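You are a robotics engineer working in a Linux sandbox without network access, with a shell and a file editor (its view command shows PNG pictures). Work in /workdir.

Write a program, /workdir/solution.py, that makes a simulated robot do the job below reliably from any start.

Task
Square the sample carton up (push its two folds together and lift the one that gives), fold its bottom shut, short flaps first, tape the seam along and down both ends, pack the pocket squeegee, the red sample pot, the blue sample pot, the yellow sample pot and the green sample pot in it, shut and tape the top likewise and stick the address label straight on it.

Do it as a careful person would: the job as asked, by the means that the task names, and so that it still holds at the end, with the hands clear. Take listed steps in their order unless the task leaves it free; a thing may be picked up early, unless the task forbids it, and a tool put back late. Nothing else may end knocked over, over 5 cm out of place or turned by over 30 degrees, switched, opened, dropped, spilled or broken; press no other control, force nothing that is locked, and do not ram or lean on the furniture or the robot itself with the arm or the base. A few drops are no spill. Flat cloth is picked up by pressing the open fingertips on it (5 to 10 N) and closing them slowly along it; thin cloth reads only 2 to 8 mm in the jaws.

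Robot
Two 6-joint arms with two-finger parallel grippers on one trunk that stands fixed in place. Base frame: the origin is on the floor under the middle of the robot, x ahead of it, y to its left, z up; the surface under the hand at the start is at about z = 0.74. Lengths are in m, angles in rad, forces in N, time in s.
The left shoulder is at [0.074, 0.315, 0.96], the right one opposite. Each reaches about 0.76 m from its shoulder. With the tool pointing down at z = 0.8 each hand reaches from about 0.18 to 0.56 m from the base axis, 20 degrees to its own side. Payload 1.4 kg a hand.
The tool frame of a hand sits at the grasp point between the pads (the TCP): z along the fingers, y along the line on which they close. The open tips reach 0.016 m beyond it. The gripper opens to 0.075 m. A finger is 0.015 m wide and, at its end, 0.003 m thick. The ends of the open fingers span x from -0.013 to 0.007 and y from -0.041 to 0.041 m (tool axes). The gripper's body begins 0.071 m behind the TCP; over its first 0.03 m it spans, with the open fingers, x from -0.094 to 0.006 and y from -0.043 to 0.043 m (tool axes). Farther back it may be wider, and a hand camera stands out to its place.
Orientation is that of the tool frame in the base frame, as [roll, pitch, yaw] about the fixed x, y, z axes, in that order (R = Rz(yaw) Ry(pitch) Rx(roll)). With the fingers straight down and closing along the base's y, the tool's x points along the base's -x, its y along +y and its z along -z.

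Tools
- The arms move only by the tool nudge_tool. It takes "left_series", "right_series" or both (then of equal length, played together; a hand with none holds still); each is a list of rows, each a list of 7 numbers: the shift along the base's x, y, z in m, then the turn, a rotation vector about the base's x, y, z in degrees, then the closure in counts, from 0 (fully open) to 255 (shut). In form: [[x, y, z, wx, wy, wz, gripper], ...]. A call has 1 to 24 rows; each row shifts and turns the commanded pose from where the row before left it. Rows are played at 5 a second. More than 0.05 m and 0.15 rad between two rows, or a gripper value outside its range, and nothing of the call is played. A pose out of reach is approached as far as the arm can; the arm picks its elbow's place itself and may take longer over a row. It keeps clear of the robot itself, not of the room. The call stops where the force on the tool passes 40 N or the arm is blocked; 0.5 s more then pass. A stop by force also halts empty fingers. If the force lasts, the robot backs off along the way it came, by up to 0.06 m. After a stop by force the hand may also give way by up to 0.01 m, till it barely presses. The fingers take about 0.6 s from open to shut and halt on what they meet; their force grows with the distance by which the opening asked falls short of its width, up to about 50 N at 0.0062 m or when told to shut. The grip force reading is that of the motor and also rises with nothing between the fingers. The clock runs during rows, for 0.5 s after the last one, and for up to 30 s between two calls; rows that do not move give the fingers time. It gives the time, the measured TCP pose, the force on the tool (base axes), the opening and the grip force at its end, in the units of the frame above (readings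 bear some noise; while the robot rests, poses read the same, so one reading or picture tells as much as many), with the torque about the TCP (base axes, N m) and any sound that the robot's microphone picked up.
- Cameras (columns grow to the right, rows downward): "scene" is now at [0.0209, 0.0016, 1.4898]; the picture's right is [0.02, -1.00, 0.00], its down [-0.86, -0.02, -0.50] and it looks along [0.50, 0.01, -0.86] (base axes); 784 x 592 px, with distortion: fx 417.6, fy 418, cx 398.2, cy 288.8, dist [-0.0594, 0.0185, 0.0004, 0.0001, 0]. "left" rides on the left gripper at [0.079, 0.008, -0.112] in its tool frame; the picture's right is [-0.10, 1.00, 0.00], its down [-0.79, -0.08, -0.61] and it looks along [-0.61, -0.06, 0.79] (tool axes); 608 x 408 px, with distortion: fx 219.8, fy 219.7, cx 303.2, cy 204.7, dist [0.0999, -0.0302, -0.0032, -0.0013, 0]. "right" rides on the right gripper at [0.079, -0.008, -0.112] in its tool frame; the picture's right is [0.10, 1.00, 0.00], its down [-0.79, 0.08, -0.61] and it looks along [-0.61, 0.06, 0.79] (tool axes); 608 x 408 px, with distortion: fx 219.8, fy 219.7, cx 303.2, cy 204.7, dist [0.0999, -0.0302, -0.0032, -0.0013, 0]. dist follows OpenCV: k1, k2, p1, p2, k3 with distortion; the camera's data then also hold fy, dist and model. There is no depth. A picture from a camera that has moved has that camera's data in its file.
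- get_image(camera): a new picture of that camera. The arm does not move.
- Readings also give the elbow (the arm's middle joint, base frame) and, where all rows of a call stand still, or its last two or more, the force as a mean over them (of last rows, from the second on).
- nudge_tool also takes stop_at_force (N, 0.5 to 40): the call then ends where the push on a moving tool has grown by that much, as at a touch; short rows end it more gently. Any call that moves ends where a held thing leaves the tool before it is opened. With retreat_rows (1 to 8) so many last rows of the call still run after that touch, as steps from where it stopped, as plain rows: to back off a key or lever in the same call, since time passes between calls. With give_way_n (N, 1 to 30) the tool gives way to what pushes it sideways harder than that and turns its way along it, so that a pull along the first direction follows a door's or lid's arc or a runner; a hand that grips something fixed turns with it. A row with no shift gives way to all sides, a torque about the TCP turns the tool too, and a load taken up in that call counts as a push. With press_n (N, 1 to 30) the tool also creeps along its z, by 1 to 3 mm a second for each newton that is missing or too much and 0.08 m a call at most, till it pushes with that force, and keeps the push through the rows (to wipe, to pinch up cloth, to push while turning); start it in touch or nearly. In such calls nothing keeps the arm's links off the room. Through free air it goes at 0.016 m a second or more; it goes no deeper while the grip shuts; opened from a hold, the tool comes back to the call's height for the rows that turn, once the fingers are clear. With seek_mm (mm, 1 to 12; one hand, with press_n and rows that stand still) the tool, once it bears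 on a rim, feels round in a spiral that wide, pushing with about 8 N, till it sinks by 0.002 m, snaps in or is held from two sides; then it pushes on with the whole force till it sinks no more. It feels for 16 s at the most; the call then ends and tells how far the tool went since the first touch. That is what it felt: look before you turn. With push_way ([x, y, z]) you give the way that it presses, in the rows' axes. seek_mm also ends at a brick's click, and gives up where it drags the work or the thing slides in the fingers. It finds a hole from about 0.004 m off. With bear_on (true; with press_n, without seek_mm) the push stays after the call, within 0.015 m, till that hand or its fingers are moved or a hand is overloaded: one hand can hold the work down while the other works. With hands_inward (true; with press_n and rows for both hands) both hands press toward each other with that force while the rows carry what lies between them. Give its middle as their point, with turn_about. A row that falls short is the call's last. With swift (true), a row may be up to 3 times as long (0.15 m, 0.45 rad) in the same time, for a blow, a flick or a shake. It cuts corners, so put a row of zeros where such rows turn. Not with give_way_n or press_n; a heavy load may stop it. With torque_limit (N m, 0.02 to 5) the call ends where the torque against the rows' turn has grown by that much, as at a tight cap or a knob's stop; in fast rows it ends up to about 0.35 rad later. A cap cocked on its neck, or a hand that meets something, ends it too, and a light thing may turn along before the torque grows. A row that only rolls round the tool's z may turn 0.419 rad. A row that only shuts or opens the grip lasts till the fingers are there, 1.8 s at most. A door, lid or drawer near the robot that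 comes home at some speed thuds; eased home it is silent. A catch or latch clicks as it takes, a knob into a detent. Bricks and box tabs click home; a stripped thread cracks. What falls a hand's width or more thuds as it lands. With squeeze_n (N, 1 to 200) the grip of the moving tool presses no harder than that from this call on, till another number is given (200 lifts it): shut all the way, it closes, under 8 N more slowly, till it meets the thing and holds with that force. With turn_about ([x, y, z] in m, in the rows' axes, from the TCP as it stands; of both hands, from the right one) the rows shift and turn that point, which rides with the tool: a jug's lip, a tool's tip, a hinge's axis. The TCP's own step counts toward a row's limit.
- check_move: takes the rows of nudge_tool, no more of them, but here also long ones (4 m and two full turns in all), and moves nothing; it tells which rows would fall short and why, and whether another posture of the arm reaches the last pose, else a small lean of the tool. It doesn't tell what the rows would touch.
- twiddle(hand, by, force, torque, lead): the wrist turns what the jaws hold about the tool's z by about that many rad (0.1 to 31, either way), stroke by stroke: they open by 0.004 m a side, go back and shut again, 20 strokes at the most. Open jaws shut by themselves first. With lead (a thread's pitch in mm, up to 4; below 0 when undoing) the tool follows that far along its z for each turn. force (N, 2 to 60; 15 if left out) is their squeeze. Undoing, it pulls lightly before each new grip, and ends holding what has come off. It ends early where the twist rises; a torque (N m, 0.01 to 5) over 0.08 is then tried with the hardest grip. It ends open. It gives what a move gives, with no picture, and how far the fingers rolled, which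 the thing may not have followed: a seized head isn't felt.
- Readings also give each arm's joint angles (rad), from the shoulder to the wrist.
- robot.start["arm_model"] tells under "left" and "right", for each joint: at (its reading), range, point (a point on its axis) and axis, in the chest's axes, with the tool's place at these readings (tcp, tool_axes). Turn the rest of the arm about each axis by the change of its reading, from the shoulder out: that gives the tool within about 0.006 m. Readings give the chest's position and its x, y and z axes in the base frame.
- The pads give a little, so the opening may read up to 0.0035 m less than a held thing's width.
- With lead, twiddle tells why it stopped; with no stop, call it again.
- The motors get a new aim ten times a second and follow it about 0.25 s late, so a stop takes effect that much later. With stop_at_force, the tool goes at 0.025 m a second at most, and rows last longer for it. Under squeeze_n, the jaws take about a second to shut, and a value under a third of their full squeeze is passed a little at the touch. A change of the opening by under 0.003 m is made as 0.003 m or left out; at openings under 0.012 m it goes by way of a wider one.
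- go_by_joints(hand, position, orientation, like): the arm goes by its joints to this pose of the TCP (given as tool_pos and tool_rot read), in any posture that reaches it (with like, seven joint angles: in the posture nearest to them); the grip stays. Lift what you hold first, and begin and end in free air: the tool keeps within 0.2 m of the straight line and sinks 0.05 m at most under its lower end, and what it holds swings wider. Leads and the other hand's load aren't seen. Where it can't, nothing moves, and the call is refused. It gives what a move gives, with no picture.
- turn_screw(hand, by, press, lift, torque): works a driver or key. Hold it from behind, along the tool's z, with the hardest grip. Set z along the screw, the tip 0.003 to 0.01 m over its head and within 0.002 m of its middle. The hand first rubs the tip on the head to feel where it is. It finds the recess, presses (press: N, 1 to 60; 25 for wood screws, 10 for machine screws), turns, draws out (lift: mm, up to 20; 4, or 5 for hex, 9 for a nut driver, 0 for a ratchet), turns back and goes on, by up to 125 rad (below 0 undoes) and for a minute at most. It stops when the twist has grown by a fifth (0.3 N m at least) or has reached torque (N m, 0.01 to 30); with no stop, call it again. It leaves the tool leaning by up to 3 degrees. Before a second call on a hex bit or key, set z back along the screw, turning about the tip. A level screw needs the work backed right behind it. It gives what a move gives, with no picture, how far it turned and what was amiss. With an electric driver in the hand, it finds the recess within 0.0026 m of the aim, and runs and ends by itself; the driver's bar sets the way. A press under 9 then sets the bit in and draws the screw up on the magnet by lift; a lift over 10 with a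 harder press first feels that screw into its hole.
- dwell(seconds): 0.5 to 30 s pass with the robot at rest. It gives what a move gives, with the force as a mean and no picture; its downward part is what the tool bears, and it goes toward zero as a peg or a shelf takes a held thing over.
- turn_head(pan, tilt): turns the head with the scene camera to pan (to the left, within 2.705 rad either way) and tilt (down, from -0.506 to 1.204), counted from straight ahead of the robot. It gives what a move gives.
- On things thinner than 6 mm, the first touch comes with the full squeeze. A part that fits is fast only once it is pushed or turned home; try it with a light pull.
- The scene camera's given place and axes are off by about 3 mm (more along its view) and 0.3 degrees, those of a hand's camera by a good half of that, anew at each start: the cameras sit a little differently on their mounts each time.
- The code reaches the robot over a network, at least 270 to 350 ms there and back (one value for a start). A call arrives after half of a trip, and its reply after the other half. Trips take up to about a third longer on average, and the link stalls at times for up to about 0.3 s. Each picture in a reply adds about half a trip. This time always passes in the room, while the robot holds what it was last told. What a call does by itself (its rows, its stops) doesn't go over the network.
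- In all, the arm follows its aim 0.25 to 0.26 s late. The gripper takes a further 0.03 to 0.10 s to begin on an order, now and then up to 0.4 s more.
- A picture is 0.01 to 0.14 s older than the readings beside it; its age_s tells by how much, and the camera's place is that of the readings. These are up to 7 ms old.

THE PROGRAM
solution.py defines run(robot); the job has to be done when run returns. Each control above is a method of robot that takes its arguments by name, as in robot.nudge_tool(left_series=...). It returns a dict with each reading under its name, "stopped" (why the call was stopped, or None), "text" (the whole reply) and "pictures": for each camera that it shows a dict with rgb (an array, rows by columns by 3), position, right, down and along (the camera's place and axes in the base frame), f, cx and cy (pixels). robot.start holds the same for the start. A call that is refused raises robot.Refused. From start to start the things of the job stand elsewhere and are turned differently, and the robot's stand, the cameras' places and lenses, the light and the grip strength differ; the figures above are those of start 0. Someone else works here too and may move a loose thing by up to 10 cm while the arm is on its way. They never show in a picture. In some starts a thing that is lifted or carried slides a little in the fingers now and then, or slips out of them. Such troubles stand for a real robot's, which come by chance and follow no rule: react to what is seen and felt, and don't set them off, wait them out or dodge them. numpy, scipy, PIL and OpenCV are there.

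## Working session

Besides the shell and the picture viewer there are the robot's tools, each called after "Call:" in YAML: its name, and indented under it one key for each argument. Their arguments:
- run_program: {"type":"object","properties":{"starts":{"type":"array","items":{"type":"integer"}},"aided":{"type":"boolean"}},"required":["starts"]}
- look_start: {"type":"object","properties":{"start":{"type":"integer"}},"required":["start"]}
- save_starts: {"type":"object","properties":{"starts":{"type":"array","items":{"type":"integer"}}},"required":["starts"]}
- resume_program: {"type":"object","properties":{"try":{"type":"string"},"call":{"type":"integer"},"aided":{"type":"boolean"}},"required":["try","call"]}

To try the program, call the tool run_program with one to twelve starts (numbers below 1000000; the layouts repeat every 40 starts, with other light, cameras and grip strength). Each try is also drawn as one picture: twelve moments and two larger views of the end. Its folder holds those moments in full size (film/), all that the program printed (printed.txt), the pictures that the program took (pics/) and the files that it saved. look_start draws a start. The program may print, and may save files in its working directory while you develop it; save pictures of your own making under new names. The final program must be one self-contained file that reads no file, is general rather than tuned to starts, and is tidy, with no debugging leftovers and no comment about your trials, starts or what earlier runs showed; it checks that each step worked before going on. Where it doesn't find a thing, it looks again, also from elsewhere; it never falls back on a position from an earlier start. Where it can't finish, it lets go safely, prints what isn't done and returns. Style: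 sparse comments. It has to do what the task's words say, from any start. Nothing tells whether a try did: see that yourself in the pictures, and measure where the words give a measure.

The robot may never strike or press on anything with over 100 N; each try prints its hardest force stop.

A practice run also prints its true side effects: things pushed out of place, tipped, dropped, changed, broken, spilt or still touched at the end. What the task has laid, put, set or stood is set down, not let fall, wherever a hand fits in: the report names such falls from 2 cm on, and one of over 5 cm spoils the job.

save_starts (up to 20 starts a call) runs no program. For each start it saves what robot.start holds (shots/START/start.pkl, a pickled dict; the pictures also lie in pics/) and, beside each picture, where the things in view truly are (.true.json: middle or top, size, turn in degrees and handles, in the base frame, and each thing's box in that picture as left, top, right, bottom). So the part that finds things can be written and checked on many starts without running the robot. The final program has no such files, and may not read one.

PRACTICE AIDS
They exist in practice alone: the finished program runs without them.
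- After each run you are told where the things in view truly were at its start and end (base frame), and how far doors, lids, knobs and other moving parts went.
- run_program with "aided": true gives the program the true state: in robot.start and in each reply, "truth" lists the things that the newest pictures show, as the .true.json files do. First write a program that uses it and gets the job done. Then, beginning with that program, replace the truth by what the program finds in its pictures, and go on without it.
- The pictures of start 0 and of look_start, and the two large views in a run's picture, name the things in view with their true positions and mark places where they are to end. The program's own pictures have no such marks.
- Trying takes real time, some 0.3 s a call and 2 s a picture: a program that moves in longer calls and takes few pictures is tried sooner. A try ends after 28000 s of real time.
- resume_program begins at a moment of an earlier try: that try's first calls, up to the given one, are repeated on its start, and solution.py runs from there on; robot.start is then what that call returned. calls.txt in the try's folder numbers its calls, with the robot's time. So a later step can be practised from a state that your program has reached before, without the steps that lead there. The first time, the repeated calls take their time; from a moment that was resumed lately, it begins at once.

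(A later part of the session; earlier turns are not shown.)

```bash
cd /workdir/dev; ls; cat build.sh; cat find.py
```

```text
arms.py
both.py
build.sh
c1.py
cam.py
dbg.py
dv.py
e.py
e1.py
e2.py
e_roll.py
ed1.py
ed2.py
ed3.py
ed4.py
ed5.py
ed6.py
ed7.py
ends.py
f1.py
f10.py
f11.py
f12.py
f13.py
f14.py
f15.py
f16.py
f2.py
f20.py
f21.py
f22.py
f3.py
f4.pkl
f4.py
f5.py
f6.py
f7.py
f8.py
f9.py
final_081.py
find.py
g1.py
g10.py
g11.py
g12.py
g13.py
g14.py
g2.py
g3.py
g4.py
g5.py
g6.py
g7.py
g8.py
g9.py
h1.py
hues.pkl
hues.py
job.py
job_071.py.bak
k1.py
k2.py
k3.py
k4.py
k5.py
kin.py
lay.py
lg.sh
mont.py
mv.py
old
ot.py
ov.py
p1.py
p2.py
p3.py
p4.py
p5.py
p6.py
p7.py
pack.py
pack_071.py.bak
parts.txt
poses.py
q1.py
q10.py
q11.py
q2.py
q3.py
q4.py
q5.py
q6.py
q7.py
q8.py
q9.py
r
room.py
see.py
show.sh
sqcol.npy
st.py
sub.py
t1.py
t2.py
t3.py
t4.py
tr.sh
w1.py
x1.py
x2.py
x3.py
y1.py
y10.py
y11.py
y12.py
y2.py
y3.py
y4.py
y5.py
y6.py
y7.py
y8.py
y9.py
zoom.py
#!/bin/bash
# build.sh [run step [stop]] : development build ; build.sh final
cd /workdir/dev; P="kin.py cam.py arms.py see.py find.py room.py poses.py job.py pack.py"
if [ "$1" = final ]; then cat $P > ../solution.py; else cat $P dbg.py > ../solution.py
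[ -n "$2" ] && [ "$1" != - ] && { R=$(basename $(ls -d ../runs/$1* | head -1)); echo "RESUME = '$R', $2" >> ../solution.py; grep -h "^== $2 \|^== end" ../runs/$R/log.txt; }
[ -n "$3" ] && echo "STOP = $3" >> ../solution.py; [ -n "$4" ] && cat $4 >> ../solution.py; fi; python3 -m py_compile ../solution.py


POTS = {'red': (2, 12), 'blue': (221, 24), 'yellow': (56, 14), 'green': (135, 24)}
HALF_L, HALF_W, FLAP = 0.107, 0.0765, 0.075
MIDDLE = {0: 0.0785, 90: 0.126, 180: 0.0785, 270: 0.0528}


def turns(axis, deg):
    return Rotation.from_rotvec(np.radians(np.reshape(deg, (-1, 1))) * axis).as_matrix()


def box_edges(half, least=0.02):
    steps, edges = np.linspace(-0.85, 0.85, 6), []
    for k in np.flatnonzero(2 * vec(*half) > least):
        for a, b in ((-1, -1), (-1, 1), (1, -1), (1, 1)):
            edges.append(np.roll(np.c_[steps, np.full(6, a), np.full(6, b)], k, axis=1) * half)
    return np.array(edges)


def ring_edges(radius):
    a = np.linspace(0, 2 * PI, 48, endpoint=False).reshape(8, 6)
    return radius * np.stack([np.cos(a), np.sin(a), 0 * a], -1)


class Shape:
    """Boxes, upright drums and level rings that stand on the table at x, y and a turn in degrees; a fourth number raises them."""

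    def __init__(self, boxes=(), drums=(), rings=()):
        self.centres = np.array([part[0] for part in (*boxes, *drums, *rings)], float)
        self.solids = [(vec(*half), 0.0) for _, half in boxes] + [(vec(r, r, h), r) for _, r, h in drums]
        self.edges = [box_edges(half) for _, half in boxes] + [np.zeros((0, 6, 3))] * len(drums) + [ring_edges(r) for _, r in rings]

    def local(self, x):
        return np.broadcast_to(self.centres, (len(x), *self.centres.shape)), np.broadcast_to(np.eye(3), (len(x), len(self.centres), 3, 3))

    def varied(self, x, changes):
        return x + changes

    def parts(self, x):
        (p, R), turn = self.local(x), turns(Z, x[:, 2])
        return np.c_[x[:, :2], TABLE + x[:, -1] * (x.shape[1] == 4)][:, None] + p @ turn.transpose(0, 2, 1), turn[:, None] @ R

    def blocks(self, x):
        p, R = self.parts(np.array([x], float))
        return [(p[0, i], R[0, i], *solid) for i, solid in enumerate(self.solids)]

    def points(self, x, chosen=None):
        p, R = self.parts(x)
        local = np.concatenate(self.edges)
        part = np.concatenate([np.full(len(e), i) for i, e in enumerate(self.edges)])
        if chosen is not None:
            local, part = local[chosen], part[chosen]
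        return p[:, part, None] + local @ R[:, part].transpose(0, 1, 3, 2)


class Carton(Shape):
    """The carton rolled forward by 0 (top flaps away), 90 (bottom up), 180 or 270 degrees (top up).
    After x, y and turn come the angle of its walls and the folds of the near, right, far and left flap at its open end."""

    def __init__(self, roll):
        self.roll = roll
        self.solids = [(vec(*half), 0.0) for w, h, f in 2 * [(0.105, 0.0505, 0.1005), (0.075, 0.0465, 0.071)]
                       for half in ((w, h, 0.002), (f, FLAP / 2, 0.002), (f, FLAP / 2, 0.002))]
        self.edges = [box_edges(half) for half, _ in self.solids]

    def varied(self, x, changes):
        """The upper wall of the lying tube, which shows best, stays put while the others lean."""
        y = x + changes
        if not self.roll:
            y[:, :2] += 0.075 * (np.cos(np.radians(x[..., 3])) - np.cos(np.radians(y[:, 3])))[:, None] * turns(Z, y[:, 2])[:, :2, 0]
        return y

    def local(self, x):
        n, shear = len(x), x[:, 3]
        p, R, corner = [], [], np.zeros((n, 3))
        for i in range(4):
            wall = turns(-Y, i // 2 * 180 + i % 2 * shear)
            w, h, _ = self.solids[3 * i][0]
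            middle = corner + wall @ vec(w, 0, -0.0017)
            corner = corner + wall @ vec(2 * w, 0, 0)
            p.append(middle), R.append(wall)
            for end in (-1, 1):
                shut = end == -1 and self.roll > 90
                fold = np.full(n, 90.0) if shut else x[:, 4 + (i if self.roll < 270 else (2 - i) % 4)] * ((end == -1) == (self.roll <= 90))
                flap = wall @ turns(X, end * fold)
                p.append(middle + wall @ vec(0, end * h, 0) + flap @ vec(0, end * FLAP / 2, 0)), R.append(flap)
        p, R = np.stack(p, 1), np.stack(R, 1)
        p = p - p[:, ::3].mean(1, keepdims=True)
        roll = rot(-X, self.roll)
        height = MIDDLE[self.roll] if self.roll else 0.0037 + 0.075 * np.sin(np.radians(shear))[:, None, None]
        return p @ roll.T + height * Z, roll @ R


MOUTH = Carton(0)
MOUTH.edges = [e[(e[:, :, 1] < -0.036).all(1) & (i % 3 == 1)] for i, e in enumerate(MOUTH.edges)]
POT = Shape(drums=[((0, 0, 0.025), 0.027, 0.0208)], rings=[((0, 0, 0.046), 0.027)])
SQUEEGEE = Shape([((0, 0.011, 0.015), (0.045, 0.016, 0.011)), ((0, -0.016, 0.015), (0.045, 0.011, 0.003))])
TRAY = Shape([((0, 0, 0.011), (0.085, 0.125, 0.001))])
FEEDER = Shape([((0, 0.026, 0.037), (0.06, 0.059, 0.037)), ((0, 0, 0.075), (0.038, 0.057, 0.0003))])
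GUN = Shape([((-0.092, -0.017, 0.027), (0.062, 0.012, 0.014))], [((0.036, 0.009, 0.027), 0.053, 0.0265), ((0.128, -0.04, 0.027), 0.026, 0.0265)],
            [((0.036, 0.009, 0.055), 0.037), ((0.036, 0.009, 0.054), 0.053)])


def in_sight(view, points, blocks):
    seen = (points - view.p) @ view.R[:, 2] > 0.03
    for centre, R, half, rounding in blocks:
        start, d = (points - centre) @ R, (view.p - points) @ R + 1e-9
        t = np.stack([(s * np.maximum(half - 0.0004 - vec(0.2, 0.2, 0) * rounding, 1e-4) - start) / d for s in (-1, 1)])
        seen &= (t.min(0).max(-1) > t.max(0).min(-1)) | (t.max(0).min(-1) < 0)
    return seen


def slopes(view, blur):
    """Gradients of the colours, relative to the brightness around; none on the robot or where the backdrop has the same."""
    if view.free is None:
        view.free = 1 - robot_mask(view).astype(np.float32)
    if blur not in view.slopes:
        picture = view.rgb.astype(np.float32)
        scale = blur * view.free / (cv2.GaussianBlur(picture.mean(2), (0, 0), 3 * blur + 2) + 20)
        smooth = cv2.GaussianBlur(picture, (0, 0), blur)
        found = [g * scale[..., None] for g in np.gradient(smooth, axis=(1, 0))]
        if view.backdrop:
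            middle = vec(0.5, -0.1, TABLE)
            shift = np.c_[np.eye(2), view.project(middle) - view.backdrop.project(middle)]
            fresh = [g - cv2.warpAffine(old, shift, (view.w, view.h)) for g, old in zip(found, slopes(view.backdrop, blur))]
            before, after = (cv2.GaussianBlur((gx * gx + gy * gy).sum(2), (0, 0), blur)[..., None] for gx, gy in (found, fresh))
            found = [np.where(after < before, new, g) for g, new in zip(found, fresh)]
        view.slopes[blur] = found
    return view.slopes[blur]


def backdrop(view, flat):
    """The picture with the flat carton blanked out."""
    view.free = 1 - robot_mask(view).astype(np.float32)
    hull = cv2.convexHull(view.project(Carton(0).points(flat[None]).reshape(-1, 3)).astype(np.int32))
    cv2.polylines(view.free, [hull], True, 0, 15)
    cv2.fillConvexPoly(view.free, hull, 0)
    view.slopes = {}
    return view


def edge_strength(view, points, seen, blur):
    px = view.project(points).astype(np.float32)
    t = np.gradient(px, axis=-2)
    t *= seen[..., None] / (np.linalg.norm(t, axis=-1, keepdims=True) + 1e-6)
    flat = px.reshape(len(px), -1, 2)
    gx, gy = (cv2.remap(g, flat, None, cv2.INTER_LINEAR).reshape(*px.shape[:-1], 3) for g in slopes(view, blur))
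    return np.linalg.norm((gx * t[..., 1:] - gy * t[..., :1]).sum(-2), axis=-1) / np.maximum(seen.sum(-1), 1)


def fit(view, shape, guess, span, others=(), count=1200):
    """The shape's numbers within span of the guess that best explain the picture's edges, and the share found."""
    rng, best, span = np.random.default_rng(0), vec(*guess), vec(*span)
    x = shape.varied(best, span * rng.uniform(-1, 1, (count, len(span))))
    spread = span * 1.5 / count ** (1 / max(3, np.count_nonzero(span)))
    for _ in range(9):
        points = shape.points(best[None])[0]
        seen = in_sight(view, points, shape.blocks(best) + list(others))
        chosen = seen.sum(1) > 2
        if not chosen.any():
            return best, 0.0
        px = view.project(points[chosen])
        pixels = np.linalg.norm(view.project(shape.points(best[None] + spread * (np.arange(len(span)) < 3), chosen)[0]) - px, axis=-1).mean()
        blur = min((0.8, 1.3, 2.0, 3.0, 4.5), key=lambda b: abs(b - 0.6 * pixels))
        weight = seen[chosen].mean(1) * np.sqrt(np.linalg.norm(px[:, 0] - px[:, -1], axis=1))
        strength = np.concatenate([edge_strength(view, shape.points(part, chosen), seen[chosen], blur) for part in np.array_split(x, len(x) // 1200 + 1)])
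        order = np.argsort(-(np.log1p(strength / 0.05) @ weight))
        best, found = x[order[0]], np.tanh(strength[order[0]] / 0.05)
        changed = (rng.random((400, len(span))) < 0.7) & (np.arange(400) % 20 > 0)[:, None]
        x = shape.varied(np.repeat(x[order[:20]], 20, axis=0), spread * rng.normal(size=changed.shape) * changed)
        spread = spread * 0.68
    free = view.sample(shape.points(best[None], chosen)[0], view.free).mean(1)
    return best, float(found @ weight / max(free @ weight, 0.5 * weight.sum()))


def edge_pixels(view, shape, x, others):
    points, lines = shape.points(x[None])[0], np.zeros((view.h, view.w), np.uint8)
    for px, seen in zip(np.round(8 * view.project(points)).astype(np.int32), in_sight(view, points, shape.blocks(x) + others)):
        if seen.sum() > 1:
            cv2.polylines(lines, [px[seen]], False, 1, 2, shift=3)
    return lines > 0


def ridges(view):
    """The pixels of a picture's thin edges, how clear they are, and twice the angle of their normals."""
    gx, gy = slopes(view, 0.8)
    size, tensor = np.sqrt((gx * gx + gy * gy).sum(2)), ((2 * gx * gy).sum(2), (gx * gx - gy * gy).sum(2))
    thin = cv2.Canny(*((3000 * size * f(np.arctan2(*tensor) / 2)).astype(np.int16) for f in (np.cos, np.sin)), 60, 60, L2gradient=True) > 0
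    twice = np.arctan2(*(cv2.GaussianBlur(t, (0, 0), 1.5)[thin] for t in tensor))
    return np.argwhere(thin)[:, ::-1], np.clip(25 * size[thin] - 0.5, 0, 1), twice


def explained(view, shape, x, others):
    """How much of the picture's edges lies on the shape's, less a share for the length of these."""
    (pixels, weight, twice), points = ridges(view), shape.points(x[None])[0]
    on = np.zeros(len(pixels), bool)
    for px, seen in zip(view.project(points), in_sight(view, points, shape.blocks(x) + others)):
        if seen.sum() > 1:
            a, b = px[seen][[0, -1]]
            angle = np.arctan2(*(b - a)[::-1])
            near = (abs((pixels - (a + b) / 2) @ _rz(angle)[:2, :2]) < (np.linalg.norm(b - a) / 2, 2)).all(1)
            on |= near & (np.cos(twice - 2 * angle) < -0.85)
    return weight[on].sum() - 0.027 * (edge_pixels(view, shape, x, others) * view.free).sum()


def still_there(before, view, shape, x):
    """The share of a shape's edges in an earlier picture that shows again where the robot does not hide it."""
    old, new = np.array(slopes(before, 1.3)), np.array(slopes(view, 1.3))
    lines = edge_pixels(before, shape, x, []) & (view.free > 0)
    return (old * new)[:, lines].sum() / ((old * old)[:, lines].sum() + 1e-9)


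def top_view(view, z, cell=0.002):
    """Points of a level plane, with the hue, saturation and value seen there."""
    grid = np.stack(np.meshgrid(np.arange(0.1, 0.9, cell), np.arange(-0.85, 0.7, cell), [z], indexing='ij'), -1)[:, :, 0]
    slopes(view, 1.3)
    colour = view.sample(grid, cv2.GaussianBlur(view.rgb, (0, 0), 0.8) * view.free[..., None] / 255)
    colour *= ((grid - view.p) @ view.R[:, 2] > 0.45 * np.linalg.norm(grid - view.p, axis=-1))[..., None]
    return (grid, *cv2.split(cv2.cvtColor(colour, cv2.COLOR_RGB2HSV)))


def patches(grid, mask, least):
    """The points of each connected patch of at least that many cells, the largest first."""
    count, label, stats, _ = cv2.connectedComponentsWithStats(cv2.morphologyEx(mask.astype(np.uint8), cv2.MORPH_OPEN, np.ones((3, 3))))
    return [grid[label == i][:, :2] for i in np.argsort(-stats[:, 4]) if i and stats[i, 4] >= least]


def near_hue(hue, middle, within):
    return abs((hue - middle + 180) % 360 - 180) < within


def heading(d):
    return np.degrees(np.arctan2(d[1], d[0]))


def long_way(points):
    return np.linalg.eigh(np.cov(points.T))[1][:, 1]


def surest(fits, least):
    x, share = max(fits, key=lambda f: f[1], default=(None, 0))
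    return x if share > least else None


def colour_at(view, points):
    """Hue, saturation and value at a list of points."""
    return cv2.cvtColor(view.sample(points[None]) / np.float32(255), cv2.COLOR_RGB2HSV)[0].T


def find_pot(view, colour, avoid):
    """Fits a pot to each patch of its colour, be that the lid or, where glare bleaches the lid, the side."""
    def coloured(x):
        o, towards = vec(x[0], x[1], TABLE), heading(view.p[:2] - x[:2])
        lid = [o + rot(Z, turn) @ vec(r, 0, 0.046) for r in (0.009, 0.02) for turn in range(0, 360, 45)]
        side = [o + rot(Z, towards + turn) @ vec(0.027, 0, z) for z in (0.03, 0.036) for turn in (-45, -15, 15, 45)]
        hue, sat, _ = colour_at(view, np.array(lid + side))
        own, foreign = near_hue(hue, middle, within) & (sat > 0.2), ~near_hue(hue, middle, within + 4) & (sat > 0.25)
        return min(1.0, 0.5 + 2 * own.mean()) * (1 - 0.7 * foreign.mean())
    grid, hue, sat, val = top_view(view, TABLE + 0.046)
    (middle, within), fits = POTS[colour], []
    tinted = near_hue(hue, middle, within) & (val > 0.2) & (grid[..., 1] > -0.22)
    for patch in (patch for level in (0.42, 0.25, 0.13) for patch in patches(grid, tinted & (sat > level), 50)):
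        if np.ptp(patch @ long_way(patch)) < 0.11 and not avoid(patch.mean(0)) and surest(fits, 0.9) is None:
            ahead = unit(patch.mean(0) - view.p[:2])
            for beyond, span in ((0, 0.034), (0.004, 0.008), (0.016, 0.008), (0.034, 0.012)):
                x, share = fit(view, POT, (*patch.mean(0) + beyond * ahead, 0), (span, span, 0), count=600)
                fits.append((x, share * coloured(x)))
    return fits


def find_squeegee(view, last, pots, others, avoid):
    """Looks for the yellow blade; where glare bleaches it, for the outline."""
    grid, hue, sat, val = top_view(view, TABLE + 0.018)
    yellow = near_hue(hue, 45, 19) & (val > 0.25)

    def strips(*masks):
        for patch in (patch for mask in masks for patch in patches(grid, mask & (grid[..., 1] > -0.22), 200)):
            d = long_way(patch)
            length, width = np.ptp(patch @ d), np.ptp(patch @ vec(-d[1], d[0]))
            if 0.06 < length < 0.11 and width < 0.7 * length:
                yield from ((*patch.mean(0) + 0.011 * s * vec(-d[1], d[0]), heading(s * d)) for s in (-1, 1))

    def judged(guess):
        x, share = fit(view, SQUEEGEE, guess, (0.016, 0.016, 9), others, 500)
        share -= 0.2 * any(np.linalg.norm((x - pot)[:2]) < 0.04 for pot in pots)
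        tops = (vec(x[0], x[1], TABLE) + np.linspace((-0.03, y, z), (0.03, y, z), 7) @ rot(Z, x[2]).T for y, z in ((0.011, 0.026), (-0.019, 0.018)))
        wood, blade = (colour_at(view, top).mean(1) for top in tops)
        yellower = blade[1] - wood[1] + 0.013 * min(blade[0] - wood[0], 7)
        if yellower > 0.1 and 0.7 * blade[2] < wood[2] < 1.4 * blade[2] and near_hue(wood[0], 40, 22) and near_hue(blade[0], 46, 21):
            return x, share
        return x, (share - 0.24) * (min(wood[2], blade[2]) > 0.93)
    beside_pots = [(*np.mean(pots, 0)[:2] - 0.12 * rot(Z, turn)[:2, 1], turn) for turn in range(0, 360, 12) if pots]
    blades = strips(*(yellow & (sat > level) for level in (0.36, 0.47, 0.55, 0.63, 0.72)))
    fits = []
    for guesses in ([*last, *blades], strips(yellow & (sat > 0.1) & (val > 0.93), val > 0.97), beside_pots):
        if surest(fits, 0.8) is None:
            fits += [judged(guess) for guess in guesses if not avoid(guess[:2])]
    return fits


def find_label(view):
    grid, hue, sat, val = top_view(view, TABLE + 0.075)
    ground = cv2.morphologyEx(val, cv2.MORPH_OPEN, np.ones((61, 61)))
    mask = cv2.morphologyEx(((sat < 0.2) & (val > 1.7 * ground + 0.1)).astype(np.uint8), cv2.MORPH_CLOSE, np.ones((7, 7)))
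    fits = []
    for patch in patches(grid, mask * (grid[..., 1] < -0.2), 1100):
        middle, size, turn = cv2.minAreaRect(patch.astype(np.float32))
        if 0.055 < min(size) < 0.11 and 0.08 < max(size) < 0.15:
            fits.append(fit(view, FEEDER, (*middle, (turn + 90 * (size[0] > size[1])) % 180 - 180), (0.012, 0.012, 6), count=500))
    return fits


def find_gun(view):
    grid, hue, sat, val = top_view(view, TABLE + 0.04)
    red = patches(grid, near_hue(hue, 2, 12) & (sat > 0.45) & (val > 0.1) & (grid[..., 1] < -0.2), 250)
    fits = []
    for handle in red:
        d = long_way(handle)
        for hub in red:
            way = hub.mean(0) - handle.mean(0)
            if np.ptp(handle @ d) > 0.08 and 0.09 < abs(way @ d) < 0.18 and np.ptp(hub @ long_way(hub)) < 0.095:
                yaw = heading(d * np.sign(way @ d))
                guess = 0.5 * (hub.mean(0) + handle.mean(0)) + (rot(Z, yaw) @ vec(0.028, 0.004, 0))[:2]
                fits.append(fit(view, GUN, (*guess, yaw), (0.025, 0.025, 10)))
    return fits


def find_tray(view, squeegee, pots):
    middle, turn = np.mean([x[:2] for x in (squeegee, *pots)], axis=0), squeegee[2]
    others = [b for x in pots for b in POT.blocks(x)]
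    x, share = fit(view, TRAY, (*middle, turn), (0.035, 0.035, 12), others)
    return [(x, share + 0.15)]


def find_poster(view, tint):
    """The two ends of the poster's foot, if the light tints its paper no more than that."""
    grid, hue, sat, val = top_view(view, TABLE + 0.004)
    pale = cv2.morphologyEx(((sat < tint) & (val > 0.27)).astype(np.uint8), cv2.MORPH_CLOSE, np.ones((5, 5)))
    found = patches(grid, pale * (grid[..., 0] > 0.45) * (abs(grid[..., 1] + 0.13) < 0.37), 4000)
    if not found:
        return None
    foot = np.array([found[0][found[0][:, 1] == y].min(0) for y in np.unique(found[0][:, 1])])
    lines = [np.polyfit(foot[[i, i + 30], 1], foot[[i, i + 30], 0], 1) for i in range(len(foot) - 30)]
    on = max((abs(np.polyval(l, foot[:, 1]) - foot[:, 0]) < 0.004 for l in lines if abs(l[0]) < 0.6), key=np.sum, default=np.zeros(1))
    if not 90 < on.sum() < 230:
        return None
    ends = foot[on, 1][[0, -1]]
    return np.c_[np.polyval(np.polyfit(foot[on, 1], foot[on, 0], 1), ends), ends]


def find_table_edge(view):
    """The least x at which the table is seen to be."""
    grid, hue, sat, val = top_view(view, TABLE)
    brown = near_hue(hue, 35, 25) & (sat > 0.1) & (abs(grid[..., 0] - 0.35) < 0.1)
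    wood = (near_hue(hue, np.median(hue[brown]), 16) & (sat > 0.5 * np.median(sat[brown])))[:, abs(grid[0, :, 1]) < 0.35]
    share = wood.sum(1) / np.maximum((val > 0)[:, abs(grid[0, :, 1]) < 0.35].sum(1), 60)
    return grid[np.argmax(np.convolve(share > 0.55, np.ones(12), 'valid') == 12), 0, 0]


def taped_share(view, a, b, across):
    """How much of a line on the carton differs in colour from the card beside it, without being a dark gap."""
    colours = np.log(cv2.GaussianBlur(view.rgb.astype(np.float32), (0, 0), 0.8) + 10)
    strip, card = (view.sample(np.linspace(a, b, 10)[:, None] + np.outer(offsets, across), colours).mean(1) for offsets in ((-0.012, 0, 0.012), (-0.045, 0.045)))
    d = strip - card
    return np.mean((np.linalg.norm(d, axis=1) > 0.07) & ((d.mean(1) > -0.12) | (d[:, 0] - d[:, 2] > 0.2)))


def paper_share(view, middle, along, across):
    """How much of a rectangle with these half sides shows white paper."""
    steps = np.linspace(-1, 1, 11)
    colour = view.sample(middle + steps[:, None, None] * along + steps[:, None] * across, cv2.dilate(view.rgb, np.ones((3, 3))))
    _, sat, val = cv2.split(cv2.cvtColor(colour / np.float32(255), cv2.COLOR_RGB2HSV))
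    return np.mean((sat < 0.21) & (val > min(0.45, 1.2 * np.median(view.rgb.max(2)) / 255)))
```

```bash
cd /workdir/dev; cat pack.py; cat f9.py
```

```text
PINCH = vec(-0.003, 0, 0.008)
FLOOR = 0.008
# The hand's pitch in taking each thing, and its stations along the carton's floor: along, across, turn, roll, pitch.
# The hand just fits between the flaps. The red pot sweeps the squeegee to the left end.
SLOTS = {'squeegee': (7, [(0.016, 0, 10, 8, 11)]),
         'red': (6, [(0.06, 0, 0, 0, 30), (0.045, 0, 0, 0, 21), (0.03, 0, 0, 0, 12), (0.011, 0, 0, 0, 3), (0.013, 0.034, 0, 16, 4)]),
         'blue': (6, [(0.058, -0.008, 0, 0, 30), (0.045, -0.022, 0, -8, 21), (0.03, -0.036, 0, -17, 13), (0.011, -0.036, 0, -16, 4)]),
         'yellow': (42, [(0.072, 0.004, 0, 0, 44), (0.076, 0.04, 12, 14, 45)]),
         'green': (42, [(0.074, -0.022, -8, -10, 45)])}
GAPE = {'squeegee': 0.068, **dict.fromkeys(POTS, 0.074)}
HANGING_BEADS = np.concatenate([beads((0, y, 0.07), (-0.065, y, 0.035), 0.018, 3) for y in (-0.012, 0.012)])
LABEL_BEADS = np.concatenate([beads((0.02, y, -0.01), (0.075, y, -0.062), 0.012, 4) for y in (-0.03, 0, 0.03)])


def tilted(turn, roll, pitch):
    return rot(Z, turn) @ rot(X, roll) @ rot(Y, -pitch) @ DOWN


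def aligned(name, x, turn):
    """The thing's place with the turn that it takes on between jaws of that turn."""
    return vec(x[0], x[1], turn if name in POTS else turn + (x[2] - turn + 90) // 180 * 180)


def packable(name, roll, pitch, *_):
    return abs(pitch - SLOTS[name][0]) <= 11 and abs(roll) <= 8


def gripping(name, x, turn, roll, pitch, aside=0.0):
    """The hand's pose on a thing. The squeegee is packed by its far end, and fetched by its near half."""
    o, C = standing_at(x)
    R = tilted(turn, roll, pitch)
    if name in POTS:
        return o + 0.037 * Z - R @ PINCH, R
    along = (0.033 if packable(name, roll, pitch) else -0.025 * abs(R[2, 0])) * np.sign(C[:, 0] @ rot(Z, turn)[:, 0])
    return o + C @ vec(along, aside, 0.0155 + 0.03 * abs(R[2, 1]) + 0.004 * abs(R[2, 0])) - R @ PINCH, R


def beads_of(name, x):
    return carried(POT_BEADS if name in POTS else SQUEEGEE_BEADS, *standing_at(x))


class Job(Folder):
    """Packs and labels the carton."""

    def plan_grip(self, name, x):
        """The hand's turn, roll, pitch and sideways shift for a thing, fit for packing if there is room, and that room."""
        room, pitch = self.room.judge('left', width=GAPE[name]), SLOTS[name][0]
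        ample = (GAPE[name] - 0.056) / 2

        def worth(d):
            askew = 0.0 if name in POTS else abs(aligned(name, x, d[0])[2] - x[2])
            pose = gripping(name, x, *d)
            margin = min(self.body.margin('left', shifted(pose, ahead * X)) for ahead in (0, 0.008))
            leaning = askew + 2 * abs(d[1]) + (abs(d[2] - pitch) if packable(name, *d[1:]) else 50 + 0.2 * abs(d[2]))
            excess = max(0, askew - 30) + max(0, abs(d[1]) - 15)
            return min(room(pose), ample) - 0.06 * max(0, 0.25 - margin) - 0.00005 * leaning - 0.0005 * excess
        turns = range(-110, 111, 20) if name in POTS else (x[2] + 90) % 180 - 90 + vec(-180, 0, 180)
        radial = heading(-homeward('left', x))
        kinds = (0, 0, pitch, 0), (0, 0, pitch + 10, 0), (0, 0, 30, 0), (30, 15, 30, 0.012), (-30, -15, 30, 0.012)
        starts = sorted((vec(turn, 0, 0, 0) + kind for turn in turns for kind in kinds), key=lambda d: 1e-6 * abs(d[0] - radial) - worth(d))
        best = max((climb(worth, d, (15, 5, 8, 0.003), 140, ample - 0.0001) for d in starts[:3]), key=worth)
        return best, room(gripping(name, x, *best))

    def check_tray(self):
        x, others = self.things['tray'][1], self.room.solids(['tray'])
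        fits = (fit(self.view, TRAY, x, (span, span, 200 * span), others, 2400) for span in (0.005, 0.03, 0.1))
        self.things['tray'] = RIM, next((y for y, share in fits if share > 0.88), x)

    def pick(self, name):
        """Lifts a thing with the left hand. Gives the hand's angles, or nothing if the thing did not come along."""
        body, plans = self.body, []

        def grasp(x):
            angles, room = self.plan_grip(name, x)
            if room < -0.008:
                raise Trouble(f'the hand has no room at the {called(name)}')
            plans.append(angles)
            return gripping(name, x, *angles)

        def grips_well():
            return (0.044 if name in POTS else 0.027) < body.width('left') < 0.062
        pose = self.hover('left', name, grasp, GAPE[name])
        body.jaws(left=0, rows=7, squeeze_n=14)
        if grips_well():
            x = aligned(name, self.things.pop(name)[1], plans[-1][0])
            self.room.held['left'] = held_by(pose, beads_of(name, x))
            self.in_hand, self.upright = (name, plans[-1]), pose[1].T @ rot(Z, x[2])
            self.rise(0.08 if name in POTS else 0.12, 'left', skip=['tray'])
            if grips_well():
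                return plans[-1]
            if self.has_hold():
                body.move(left=pose, step=0.012)
        self.release(GAPE[name])
        self.rise(0.08, 'left', skip=[name])
        return None

    def has_hold(self):
        if self.body.width('left') > 0.012:
            return True
        self.in_hand, self.room.held['left'] = None, NOTHING
        return False

    def release(self, opening):
        self.body.jaws(left=opening)
        self.in_hand, self.room.held['left'] = None, NOTHING

    def bring_near(self, name, angles):
        """Sets the held thing down where the hand can take it anew for packing."""
        room, load, spots = self.room.judge('left', width=GAPE[name]), self.room.held['left'], []
        blocks, pitch = Blocks(self.room.blocks()), SLOTS[name][0]
        for reach in np.arange(0.28, 0.5, 0.025):
            for turn in range(-50, 61, 6):
                x = vec(*vec(0.06, 0.3) + reach * rot(Z, turn)[:2, 0], turn)
                gaps = blocks.clearance(beads_of(name, x)) - 0.01, 0.3 * (x[0] - self.room.edge - 0.05)
                if min(gaps) > 0:
                    rooms = (room(gripping(name, x, turn, *lean)) for lean in (angles[1:], (0, pitch)))
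                    spots.append((min(*gaps, *rooms, 0.015) - 0.00002 * abs(turn) - 0.05 * max(0, 0.26 - x[1]), x))
        if not spots:
            raise Trouble(f'no free place to take the {called(name)} anew')
        x = max(spots, key=lambda spot: spot[0])[1]
        pose = shifted(gripping(name, x, x[2], *angles[1:]), -0.003 * Z)
        ways = self.ways_up({'left': pose}, 0.085)
        self.carry_over(name, ways['left'][-1])
        if self.has_hold():
            self.descend({'left': ways['left'][1:]})
            self.body.move(left=pose, step=0.008)
            self.things[name] = SHAPES[name], vec(*(pose[0] + pose[1] @ load[:, :3].mean(0))[:2], heading((pose[1] @ self.upright)[:, 0]))
            self.release(GAPE[name])
            self.rise(0.08, 'left', skip=[name])

    def floor_stations(self, name, x):
        o, C = standing_at(x)
        poses = []
        for along, across, *angles in SLOTS[name][1]:
            R = C @ tilted(*angles)
            balls = carried(self.room.held['left'], np.zeros(3), R)
            p = o + C @ vec(along, across, 0) - R @ PINCH
            poses.append((vec(p[0], p[1], TABLE + FLOOR - (balls[:, 2] - balls[:, 3]).min()), R))
        return poses

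    def way_out(self, x, pose):
        """Poses that lead up out of the carton: straight past the things in it, then as the flaps leave room."""
        room = self.room.judge('left', ['carton'], 0.062, self.room.held['left'], WELL.blocks(x[:3]))
        return [pose, shifted(pose, 0.025 * Z)] + way_up(room, shifted(pose, 0.05 * Z), 0.14, PINCH, 0.02)

    def carry_over(self, name, pose):
        """Brings the held thing to a pose in the air, with room for the squeegee to hang down."""
        if name in POTS:
            return self.room.travel(left=pose)
        held = self.room.held['left']
        self.room.held['left'] = np.r_[held, HANGING_BEADS]
        try:
            way = self.ways_up({'left': pose}, 0.055)['left']
            self.room.travel(left=way[-1])
        finally:
            self.room.held['left'] = held
        self.body.move(left=way[-2::-1], step=0.02)

    def lower_in(self, name):
        """Brings the held thing down to the carton's floor. Gives its stations there, or nothing if the way is blocked."""
        body = self.body
        floor = self.floor_stations(name, self.carton)
        way = self.way_out(self.carton, shifted(floor[0], 0.004 * Z))
        self.carry_over(name, way[-1])
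        if not self.has_hold() or not self.in_place():
            return None
        body.settle('left')
        for k in (5, 3, 2, 1, 0):
            body.move(left=way[k:][-2::-1] if k == 5 else way[k:k + 1], step=0.012)
            if body.pose('left')[0][2] - way[k][0][2] > 0.011 or not self.has_hold():
                body.relax('left')
                body.move(left=way[k + 1:], step=0.025)
                return None
            if k > 1:
                body.settle('left', tries=1)
        return floor

    def put_in(self, name):
        body = self.body
        for _ in range(3):
            floor = self.lower_in(name)
            if floor:
                body.move(left=[shifted(pose, 0.003 * Z) for pose in floor] + floor[-1:], step=0.006, turn=0.05, rest=2)
                self.release(0.062)
                body.move(left=self.way_out(self.carton, floor[-1])[1:], step=0.02)
                self.packed.append(name)
            self.park('left')
            self.see_carton()
            if floor or not self.has_hold():
                return bool(floor)
            if self.packing_room(self.carton) < -0.005:
                break
        raise Trouble(f'the {called(name)} does not go into the carton')

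    def packing_room(self, x):
        o, C = standing_at(x)
        poses = [touch(o + C @ vec(s, w, height), C @ tilted(0, 470 * w, pitch))
                 for s, w, height, pitch in ((0.016, 0, 0.012, 11), (0.012, 0, 0.1, 3), (0.013, 0.034, 0.09, 4), (0.013, -0.034, 0.09, 4), (0.08, 0, 0.03, 45))]
        return self.room.spare([{'left': pose} for pose in poses])

    def spread(self):
        """Bends the short flaps outward, so that the hand does not land on their edges."""
        body, self.loose = self.body, {'short': 16}

        def station(x, angle, moment=0.0):
            return {h: inside_short_flap(h, self.rim(x), angle, moment) for h in SIDE}
        x = self.begin(lambda x: station(x, 14), 0.05, lambda x: self.room.spare([station(x, a) for a in (14, -55)]), (0.39, -0.05, -85))
        body.through([station(x, a, np.interp(-a, (-5, 0, 30, 55), (0, 0.08, 0.2, 0.25))) for a in np.linspace(5, -55, 7)], step=0.012)
        body.wait(6)
        body.through([station(x, a, moment) for a, moment in ((-45, 0.15), (-30, 0.05), (-15, 0), (0, 0))], step=0.012)
        self.expect(short=-25)
        if self.finish(0.05, walls=2, short=12)[[5, 7]].max() > -8:
            raise Trouble('the top flaps do not stay open')

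    def pack(self, name):
        self.arrange(self.packing_room, (0.38, -0.025, -76), pressed=False)
        for _ in range(6):
            self.search('left', name, also=[other for other in POTS if other in self.things and other != name])
            self.check_tray()
            angles = self.pick(name)
            if angles is None:
                continue
            if not packable(name, *angles[1:]):
                self.bring_near(name, angles)
            elif self.put_in(name):
                return self.body.jaws(left=0, rows=1, squeeze_n=200)
        raise Trouble(f'the {called(name)} could not be packed')

    def label_grip(self, x, more=()):
        """The room for the hand at the label's end, and its dip and turn."""
        o, C = standing_at(x)
        room = self.room.judge('right', ['feeder', 'carton'], 0.03, more=[FEEDER.blocks(x)[0], *more])
        options = [(min(0.008, *(room(pinching(o + 0.075 * Z - back * C[:, 1], C[:, 1], dip, turn)) for back in (0.043, 0.088)))
                    - 0.00005 * (abs(dip - 28) + abs(turn - 9)), dip, turn) for dip in (28, 36, 44) for turn in (9, 0, 22, -12)]
        return max(options)

    def label_place(self, x):
        c, u, w = self.top(x)
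        return c - 0.029 * w, u

    def labelling_room(self, x):
        middle, u = self.label_place(x)
        o, C = standing_at(self.things['feeder'][1])
        _, dip, turn = self.grip_for_label
        hand = np.concatenate(arm_beads('right', pinching(o + 0.075 * Z - 0.07 * C[:, 1], C[:, 1], dip, turn), 0.03))
        stations = [{'right': laying(middle, -u, 0.075, turn)}, {'right': shifted(laying(middle, -u, 0.008, turn), 0.03 * u)},
                    {h: on_label(h, middle, u, 0.05, 5) for h in SIDE}]
        return min(self.room.spare(stations, (0.045, 0.045)), Blocks(Carton(270).blocks(x)).clearance(hand) - 0.01)

    def peel(self):
        body = self.body
        for _ in range(3):
            self.search('right', 'feeder')
            x = self.things['feeder'][1]
            (o, C), (_, dip, turn) = standing_at(x), self.label_grip(x, Carton(270).blocks(self.carton))
            along, end = C[:, 1], o + 0.075 * Z - 0.043 * C[:, 1]
            body.jaws(right=0.04, rows=1)
            ways = self.ways_up({'right': pinching(end - 0.03 * along, along, dip, turn)}, 0.08)
            self.room.travel(right=ways['right'][-1])
            if paper_share(body.look('right'), o + 0.075 * Z, 0.04 * along, 0.022 * C[:, 0]) > 0.4:
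                break
        self.descend(ways)
        body.move(right=pinching(end, along, dip, turn), step=0.01)
        body.settle('right')
        body.jaws(right=0)
        self.label_turn, self.room.held['right'] = turn, held_by(pinching(np.zeros(3), X, 25, turn), LABEL_BEADS)
        pull = (0.012, 0.003), (0.03, 0.012), (0.045, 0.04), (0.045, 0.08)
        body.move(right=[pinching(end - back * along + up * Z, along, dip, turn) for back, up in pull], step=0.006)
        body.move(right=pinching(end - 0.045 * along + 0.16 * Z, along, 30, turn), step=0.015)

    def lay_label(self, middle, u):
        self.body.move(right=[laying(middle, -u, height, self.label_turn) for height in (0.062, 0.045, 0.025, 0.008)], step=0.006)

    def leave_label(self, middle, u):
        """Draws the open fingers off the label's end."""
        self.body.jaws(right=0.012)
        turn, self.label_turn, self.room.held['right'] = self.label_turn, None, NOTHING
        self.body.move(right=[shifted(laying(middle, -u, height, turn), back * u) for height, back in ((0.01, 0.03), (0.05, 0.035))], step=0.008)

    def smooth_label(self, middle, u):
        """The left hand holds the label down while the right one lets go; then both stroke it from the middle out."""
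        body = self.body
        body.jaws(left=0.045, rows=1)
        self.room.held['right'] = NOTHING
        self.room.travel(left=on_label('left', middle, u, 0.02, 0, 0.07))
        body.move(left=on_label('left', middle, u, 0.02, 0, 0.015))
        body.settle('left')
        body.follow([{'left': on_label('left', middle, u, 0.02, force)} for force in (2, 5)], limit=4, yielding=['left'], step=0.008)
        self.leave_label(middle, u)
        body.jaws(right=0.045, rows=1)
        body.move(right=[on_label('right', middle, u, 0.03, 0, 0.06), on_label('right', middle, u, 0.012, 0, 0.02)], step=0.025)
        body.settle('right')
        strokes = (0.02, 0.012), (0.025, 0.025), (0.038, 0.038), (0.052, 0.052)
        body.follow([{h: on_label(h, middle, u, along, 5) for h, along in zip(SIDE, both)} for both in strokes], limit=4, yielding=SIDE, step=0.008)
        body.let_up(*SIDE)

    def label(self):
        def over(x):
            middle, u = self.label_place(x)
            return {'right': laying(middle, -u, 0.08, self.label_turn)}
        if self.label_turn is None:
            self.grip_for_label = self.label_grip(self.things['feeder'][1])
            self.arrange(self.labelling_room, (0.41, -0.06, -90))
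            self.peel()
        middle, u = self.label_place(self.begin(over, 0.04))
        if paper_share(self.look(), middle - 0.02 * u + 0.04 * Z, 0.02 * (u + Z), 0.02 * cross(Z, u)) < 0.2:
            self.label_turn, self.room.held['right'] = None, NOTHING
            raise Trouble('the label did not come along')
        self.lay_label(middle, u)
        self.smooth_label(middle, u)
        middle, u = self.label_place(self.finish(0.06))
        if paper_share(self.seen[1], middle, 0.045 * u, 0.028 * cross(Z, u)) < 0.5:
            raise Trouble('the label does not lie in its place')

    def lay_down(self):
        if self.in_hand and self.has_hold():
            self.bring_near(*self.in_hand)
        if self.gun_home is not None and self.has_gun():
            self.return_gun()

    def return_label(self):
        if self.label_turn is not None:
            o, C = standing_at(self.things['feeder'][1])
            self.room.travel(right=laying(o + 0.075 * Z, C[:, 1], 0.09, self.label_turn))
            self.lay_label(o + 0.075 * Z, -C[:, 1])
            self.leave_label(o + 0.075 * Z, -C[:, 1])

    def withdraw(self):
        """Parks the hands; if one cannot get there, the robot is left to find the way."""
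        for last_resort, h in product((False, True), SIDE):
            try:
                self.park(h)
            except Halted:
                if last_resort:
                    self.body.anchor(h, PARK[h])

    def let_go(self, for_good):
        """Takes the hands off the work and lays down what they hold."""
        busy = [h for h in SIDE if self.body.pose(h)[0][2] < PARK[h][0][2] - 0.02 or self.body.goal[h][2].any()]
        lift = [lambda: self.body.let_up(*busy), lambda: self.rise(0.08, *busy)]
        for action in lift * bool(busy) + [self.lay_down] + [self.return_label] * for_good + [self.withdraw, self.lay_down, self.park]:
            try:
                action()
            except (Trouble, self.body.robot.Refused):
                continue

    def attempt(self, step):
        """Does a step, if need be anew from where the things then stand."""
        self.loose = {}
        for tries_left in (3, 2, 1, 0):
            try:
                if tries_left < 3 and self.seen:
                    self.lay_down()
                    self.see_carton(**self.loose)
                return step()
            except (Trouble, self.body.robot.Refused):
                self.let_go(not tries_left)
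                if not tries_left:
                    raise

    def steps(self):
        closing = [('fold the short {} flaps', self.fold_short), ('fold the long {} flaps', self.fold_long), ('tape the {}', self.tape)]
        return ([('look round', self.take_stock), ('square the carton', self.square_up), ('turn it bottom up', self.turn_bottom_up)]
                + [(text.format('bottom'), step) for text, step in closing] + [('stand it upright', self.stand_upright), ('open its top', self.spread)]
                + [(f'pack the {called(name)}', lambda name=name: self.pack(name)) for name in SLOTS]
                + [(text.format('top'), step) for text, step in closing] + [('stick the label on', self.label), ('lay the tape gun as it lay', self.straighten_gun)])


def run(robot):
    job = Job(robot)
    steps = job.steps()
    for i, (_, step) in enumerate(steps):
        try:
            job.attempt(step)
        except (Trouble, robot.Refused) as trouble:
            print(f'Stopped, as {trouble}. Not done:', '; '.join(text for text, _ in steps[i:]))
            return
from dv import *
from multiprocessing import Pool
def vis(v,c,r):
    P=c+r*np.array([(np.cos(a),np.sin(a),0) for a in np.arange(0,6.2,.5)]+[(0,0,0)])
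    px=v.project(P)
    if (px<3).any() or (px>np.array(v.rgb.shape[1::-1])-4).any(): return False
    slopes(v,1.3)
    return v.free[px[:,1].astype(int),px[:,0].astype(int)].min()>0
def one(s):
    out=[]; v=start_view(s); T=v.truth; pots=[]
    def chk(k,name,f,r):
        if name in T and vis(v,vec(*T[name]['centre'])+.015*Z,r):
            F=f(); x=surest(F,.56); sc=max([q[1] for q in F],default=0); e=None if x is None else np.linalg.norm(x[:2]-T[name]['centre'][:2])
            out.append((k,s,e is not None and e<.019,e,sc)); return x
    for c in POTS:
        x=chk(c,c+' sample pot',lambda:find_pot(v,c,lambda p:False),.04)
        if x is not None: pots.append(x)
    q=chk('squeegee','pocket squeegee',lambda:find_squeegee(v,[],pots,[b for x in pots for b in POT.blocks(x)],lambda p:False),.055)
    if q is not None and len(pots)==4: chk('tray','goods tray',lambda:find_tray(v,q,pots),.1)
    chk('label','address label',lambda:find_label(v),.06); chk('gun','red tape gun',lambda:find_gun(v),.1)
    for cam in ('scene','right'):
        w=start_view(s,cam); t=w.truth.get('address label')
        if t and vis(w,vec(*t['centre']),.05) and (cam=='right' or out and any(o[0]=='label' for o in out)):
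            st=np.linspace(-.02,.02,7); col=w.sample(vec(*t['centre'])+st[:,None,None]*X+st[:,None]*Y,cv2.dilate(w.rgb,np.ones((3,3))))
            h=cv2.cvtColor(col/np.float32(255),cv2.COLOR_RGB2HSV).reshape(-1,3); h=h[h[:,2]>=np.median(h[:,2])]
            out.append(('paper '+cam,s,*np.median(h,0)[1:]))
    out.append(('edge',s,find_table_edge(v),0))
    return out
if __name__=='__main__':
    R=[o for r in Pool(2).map(one,sorted(map(int,os.listdir('/workdir/shots')))) for o in r]
    for k in dict.fromkeys(o[0] for o in R):
        a=[o for o in R if o[0]==k]
        if k.startswith('paper'): print(k,len(a),'sat',[(o[1],round(float(o[2]),2)) for o in sorted(a,key=lambda o:-o[2])[:7]],'val',[(o[1],round(float(o[3]),2)) for o in sorted(a,key=lambda o:o[3])[:7]])
        elif k=='edge':
            m={l:np.median([o[2] for o in a if o[1]%40==l]) for l in range(40)}
            print(k,[(o[1],round(float(o[2]),3),round(float(m[o[1]%40]),3)) for o in a if abs(o[2]-m[o[1]%40])>.02])
        else: print(k,len(a),[(o[1],o[3] and round(float(o[3]),3)) for o in a if not o[2]],np.percentile([o[4] for o in a if o[2]],(0,2,5,10,50)).round(2),[round(float(o[4]),2) for o in a if not o[2]])
```

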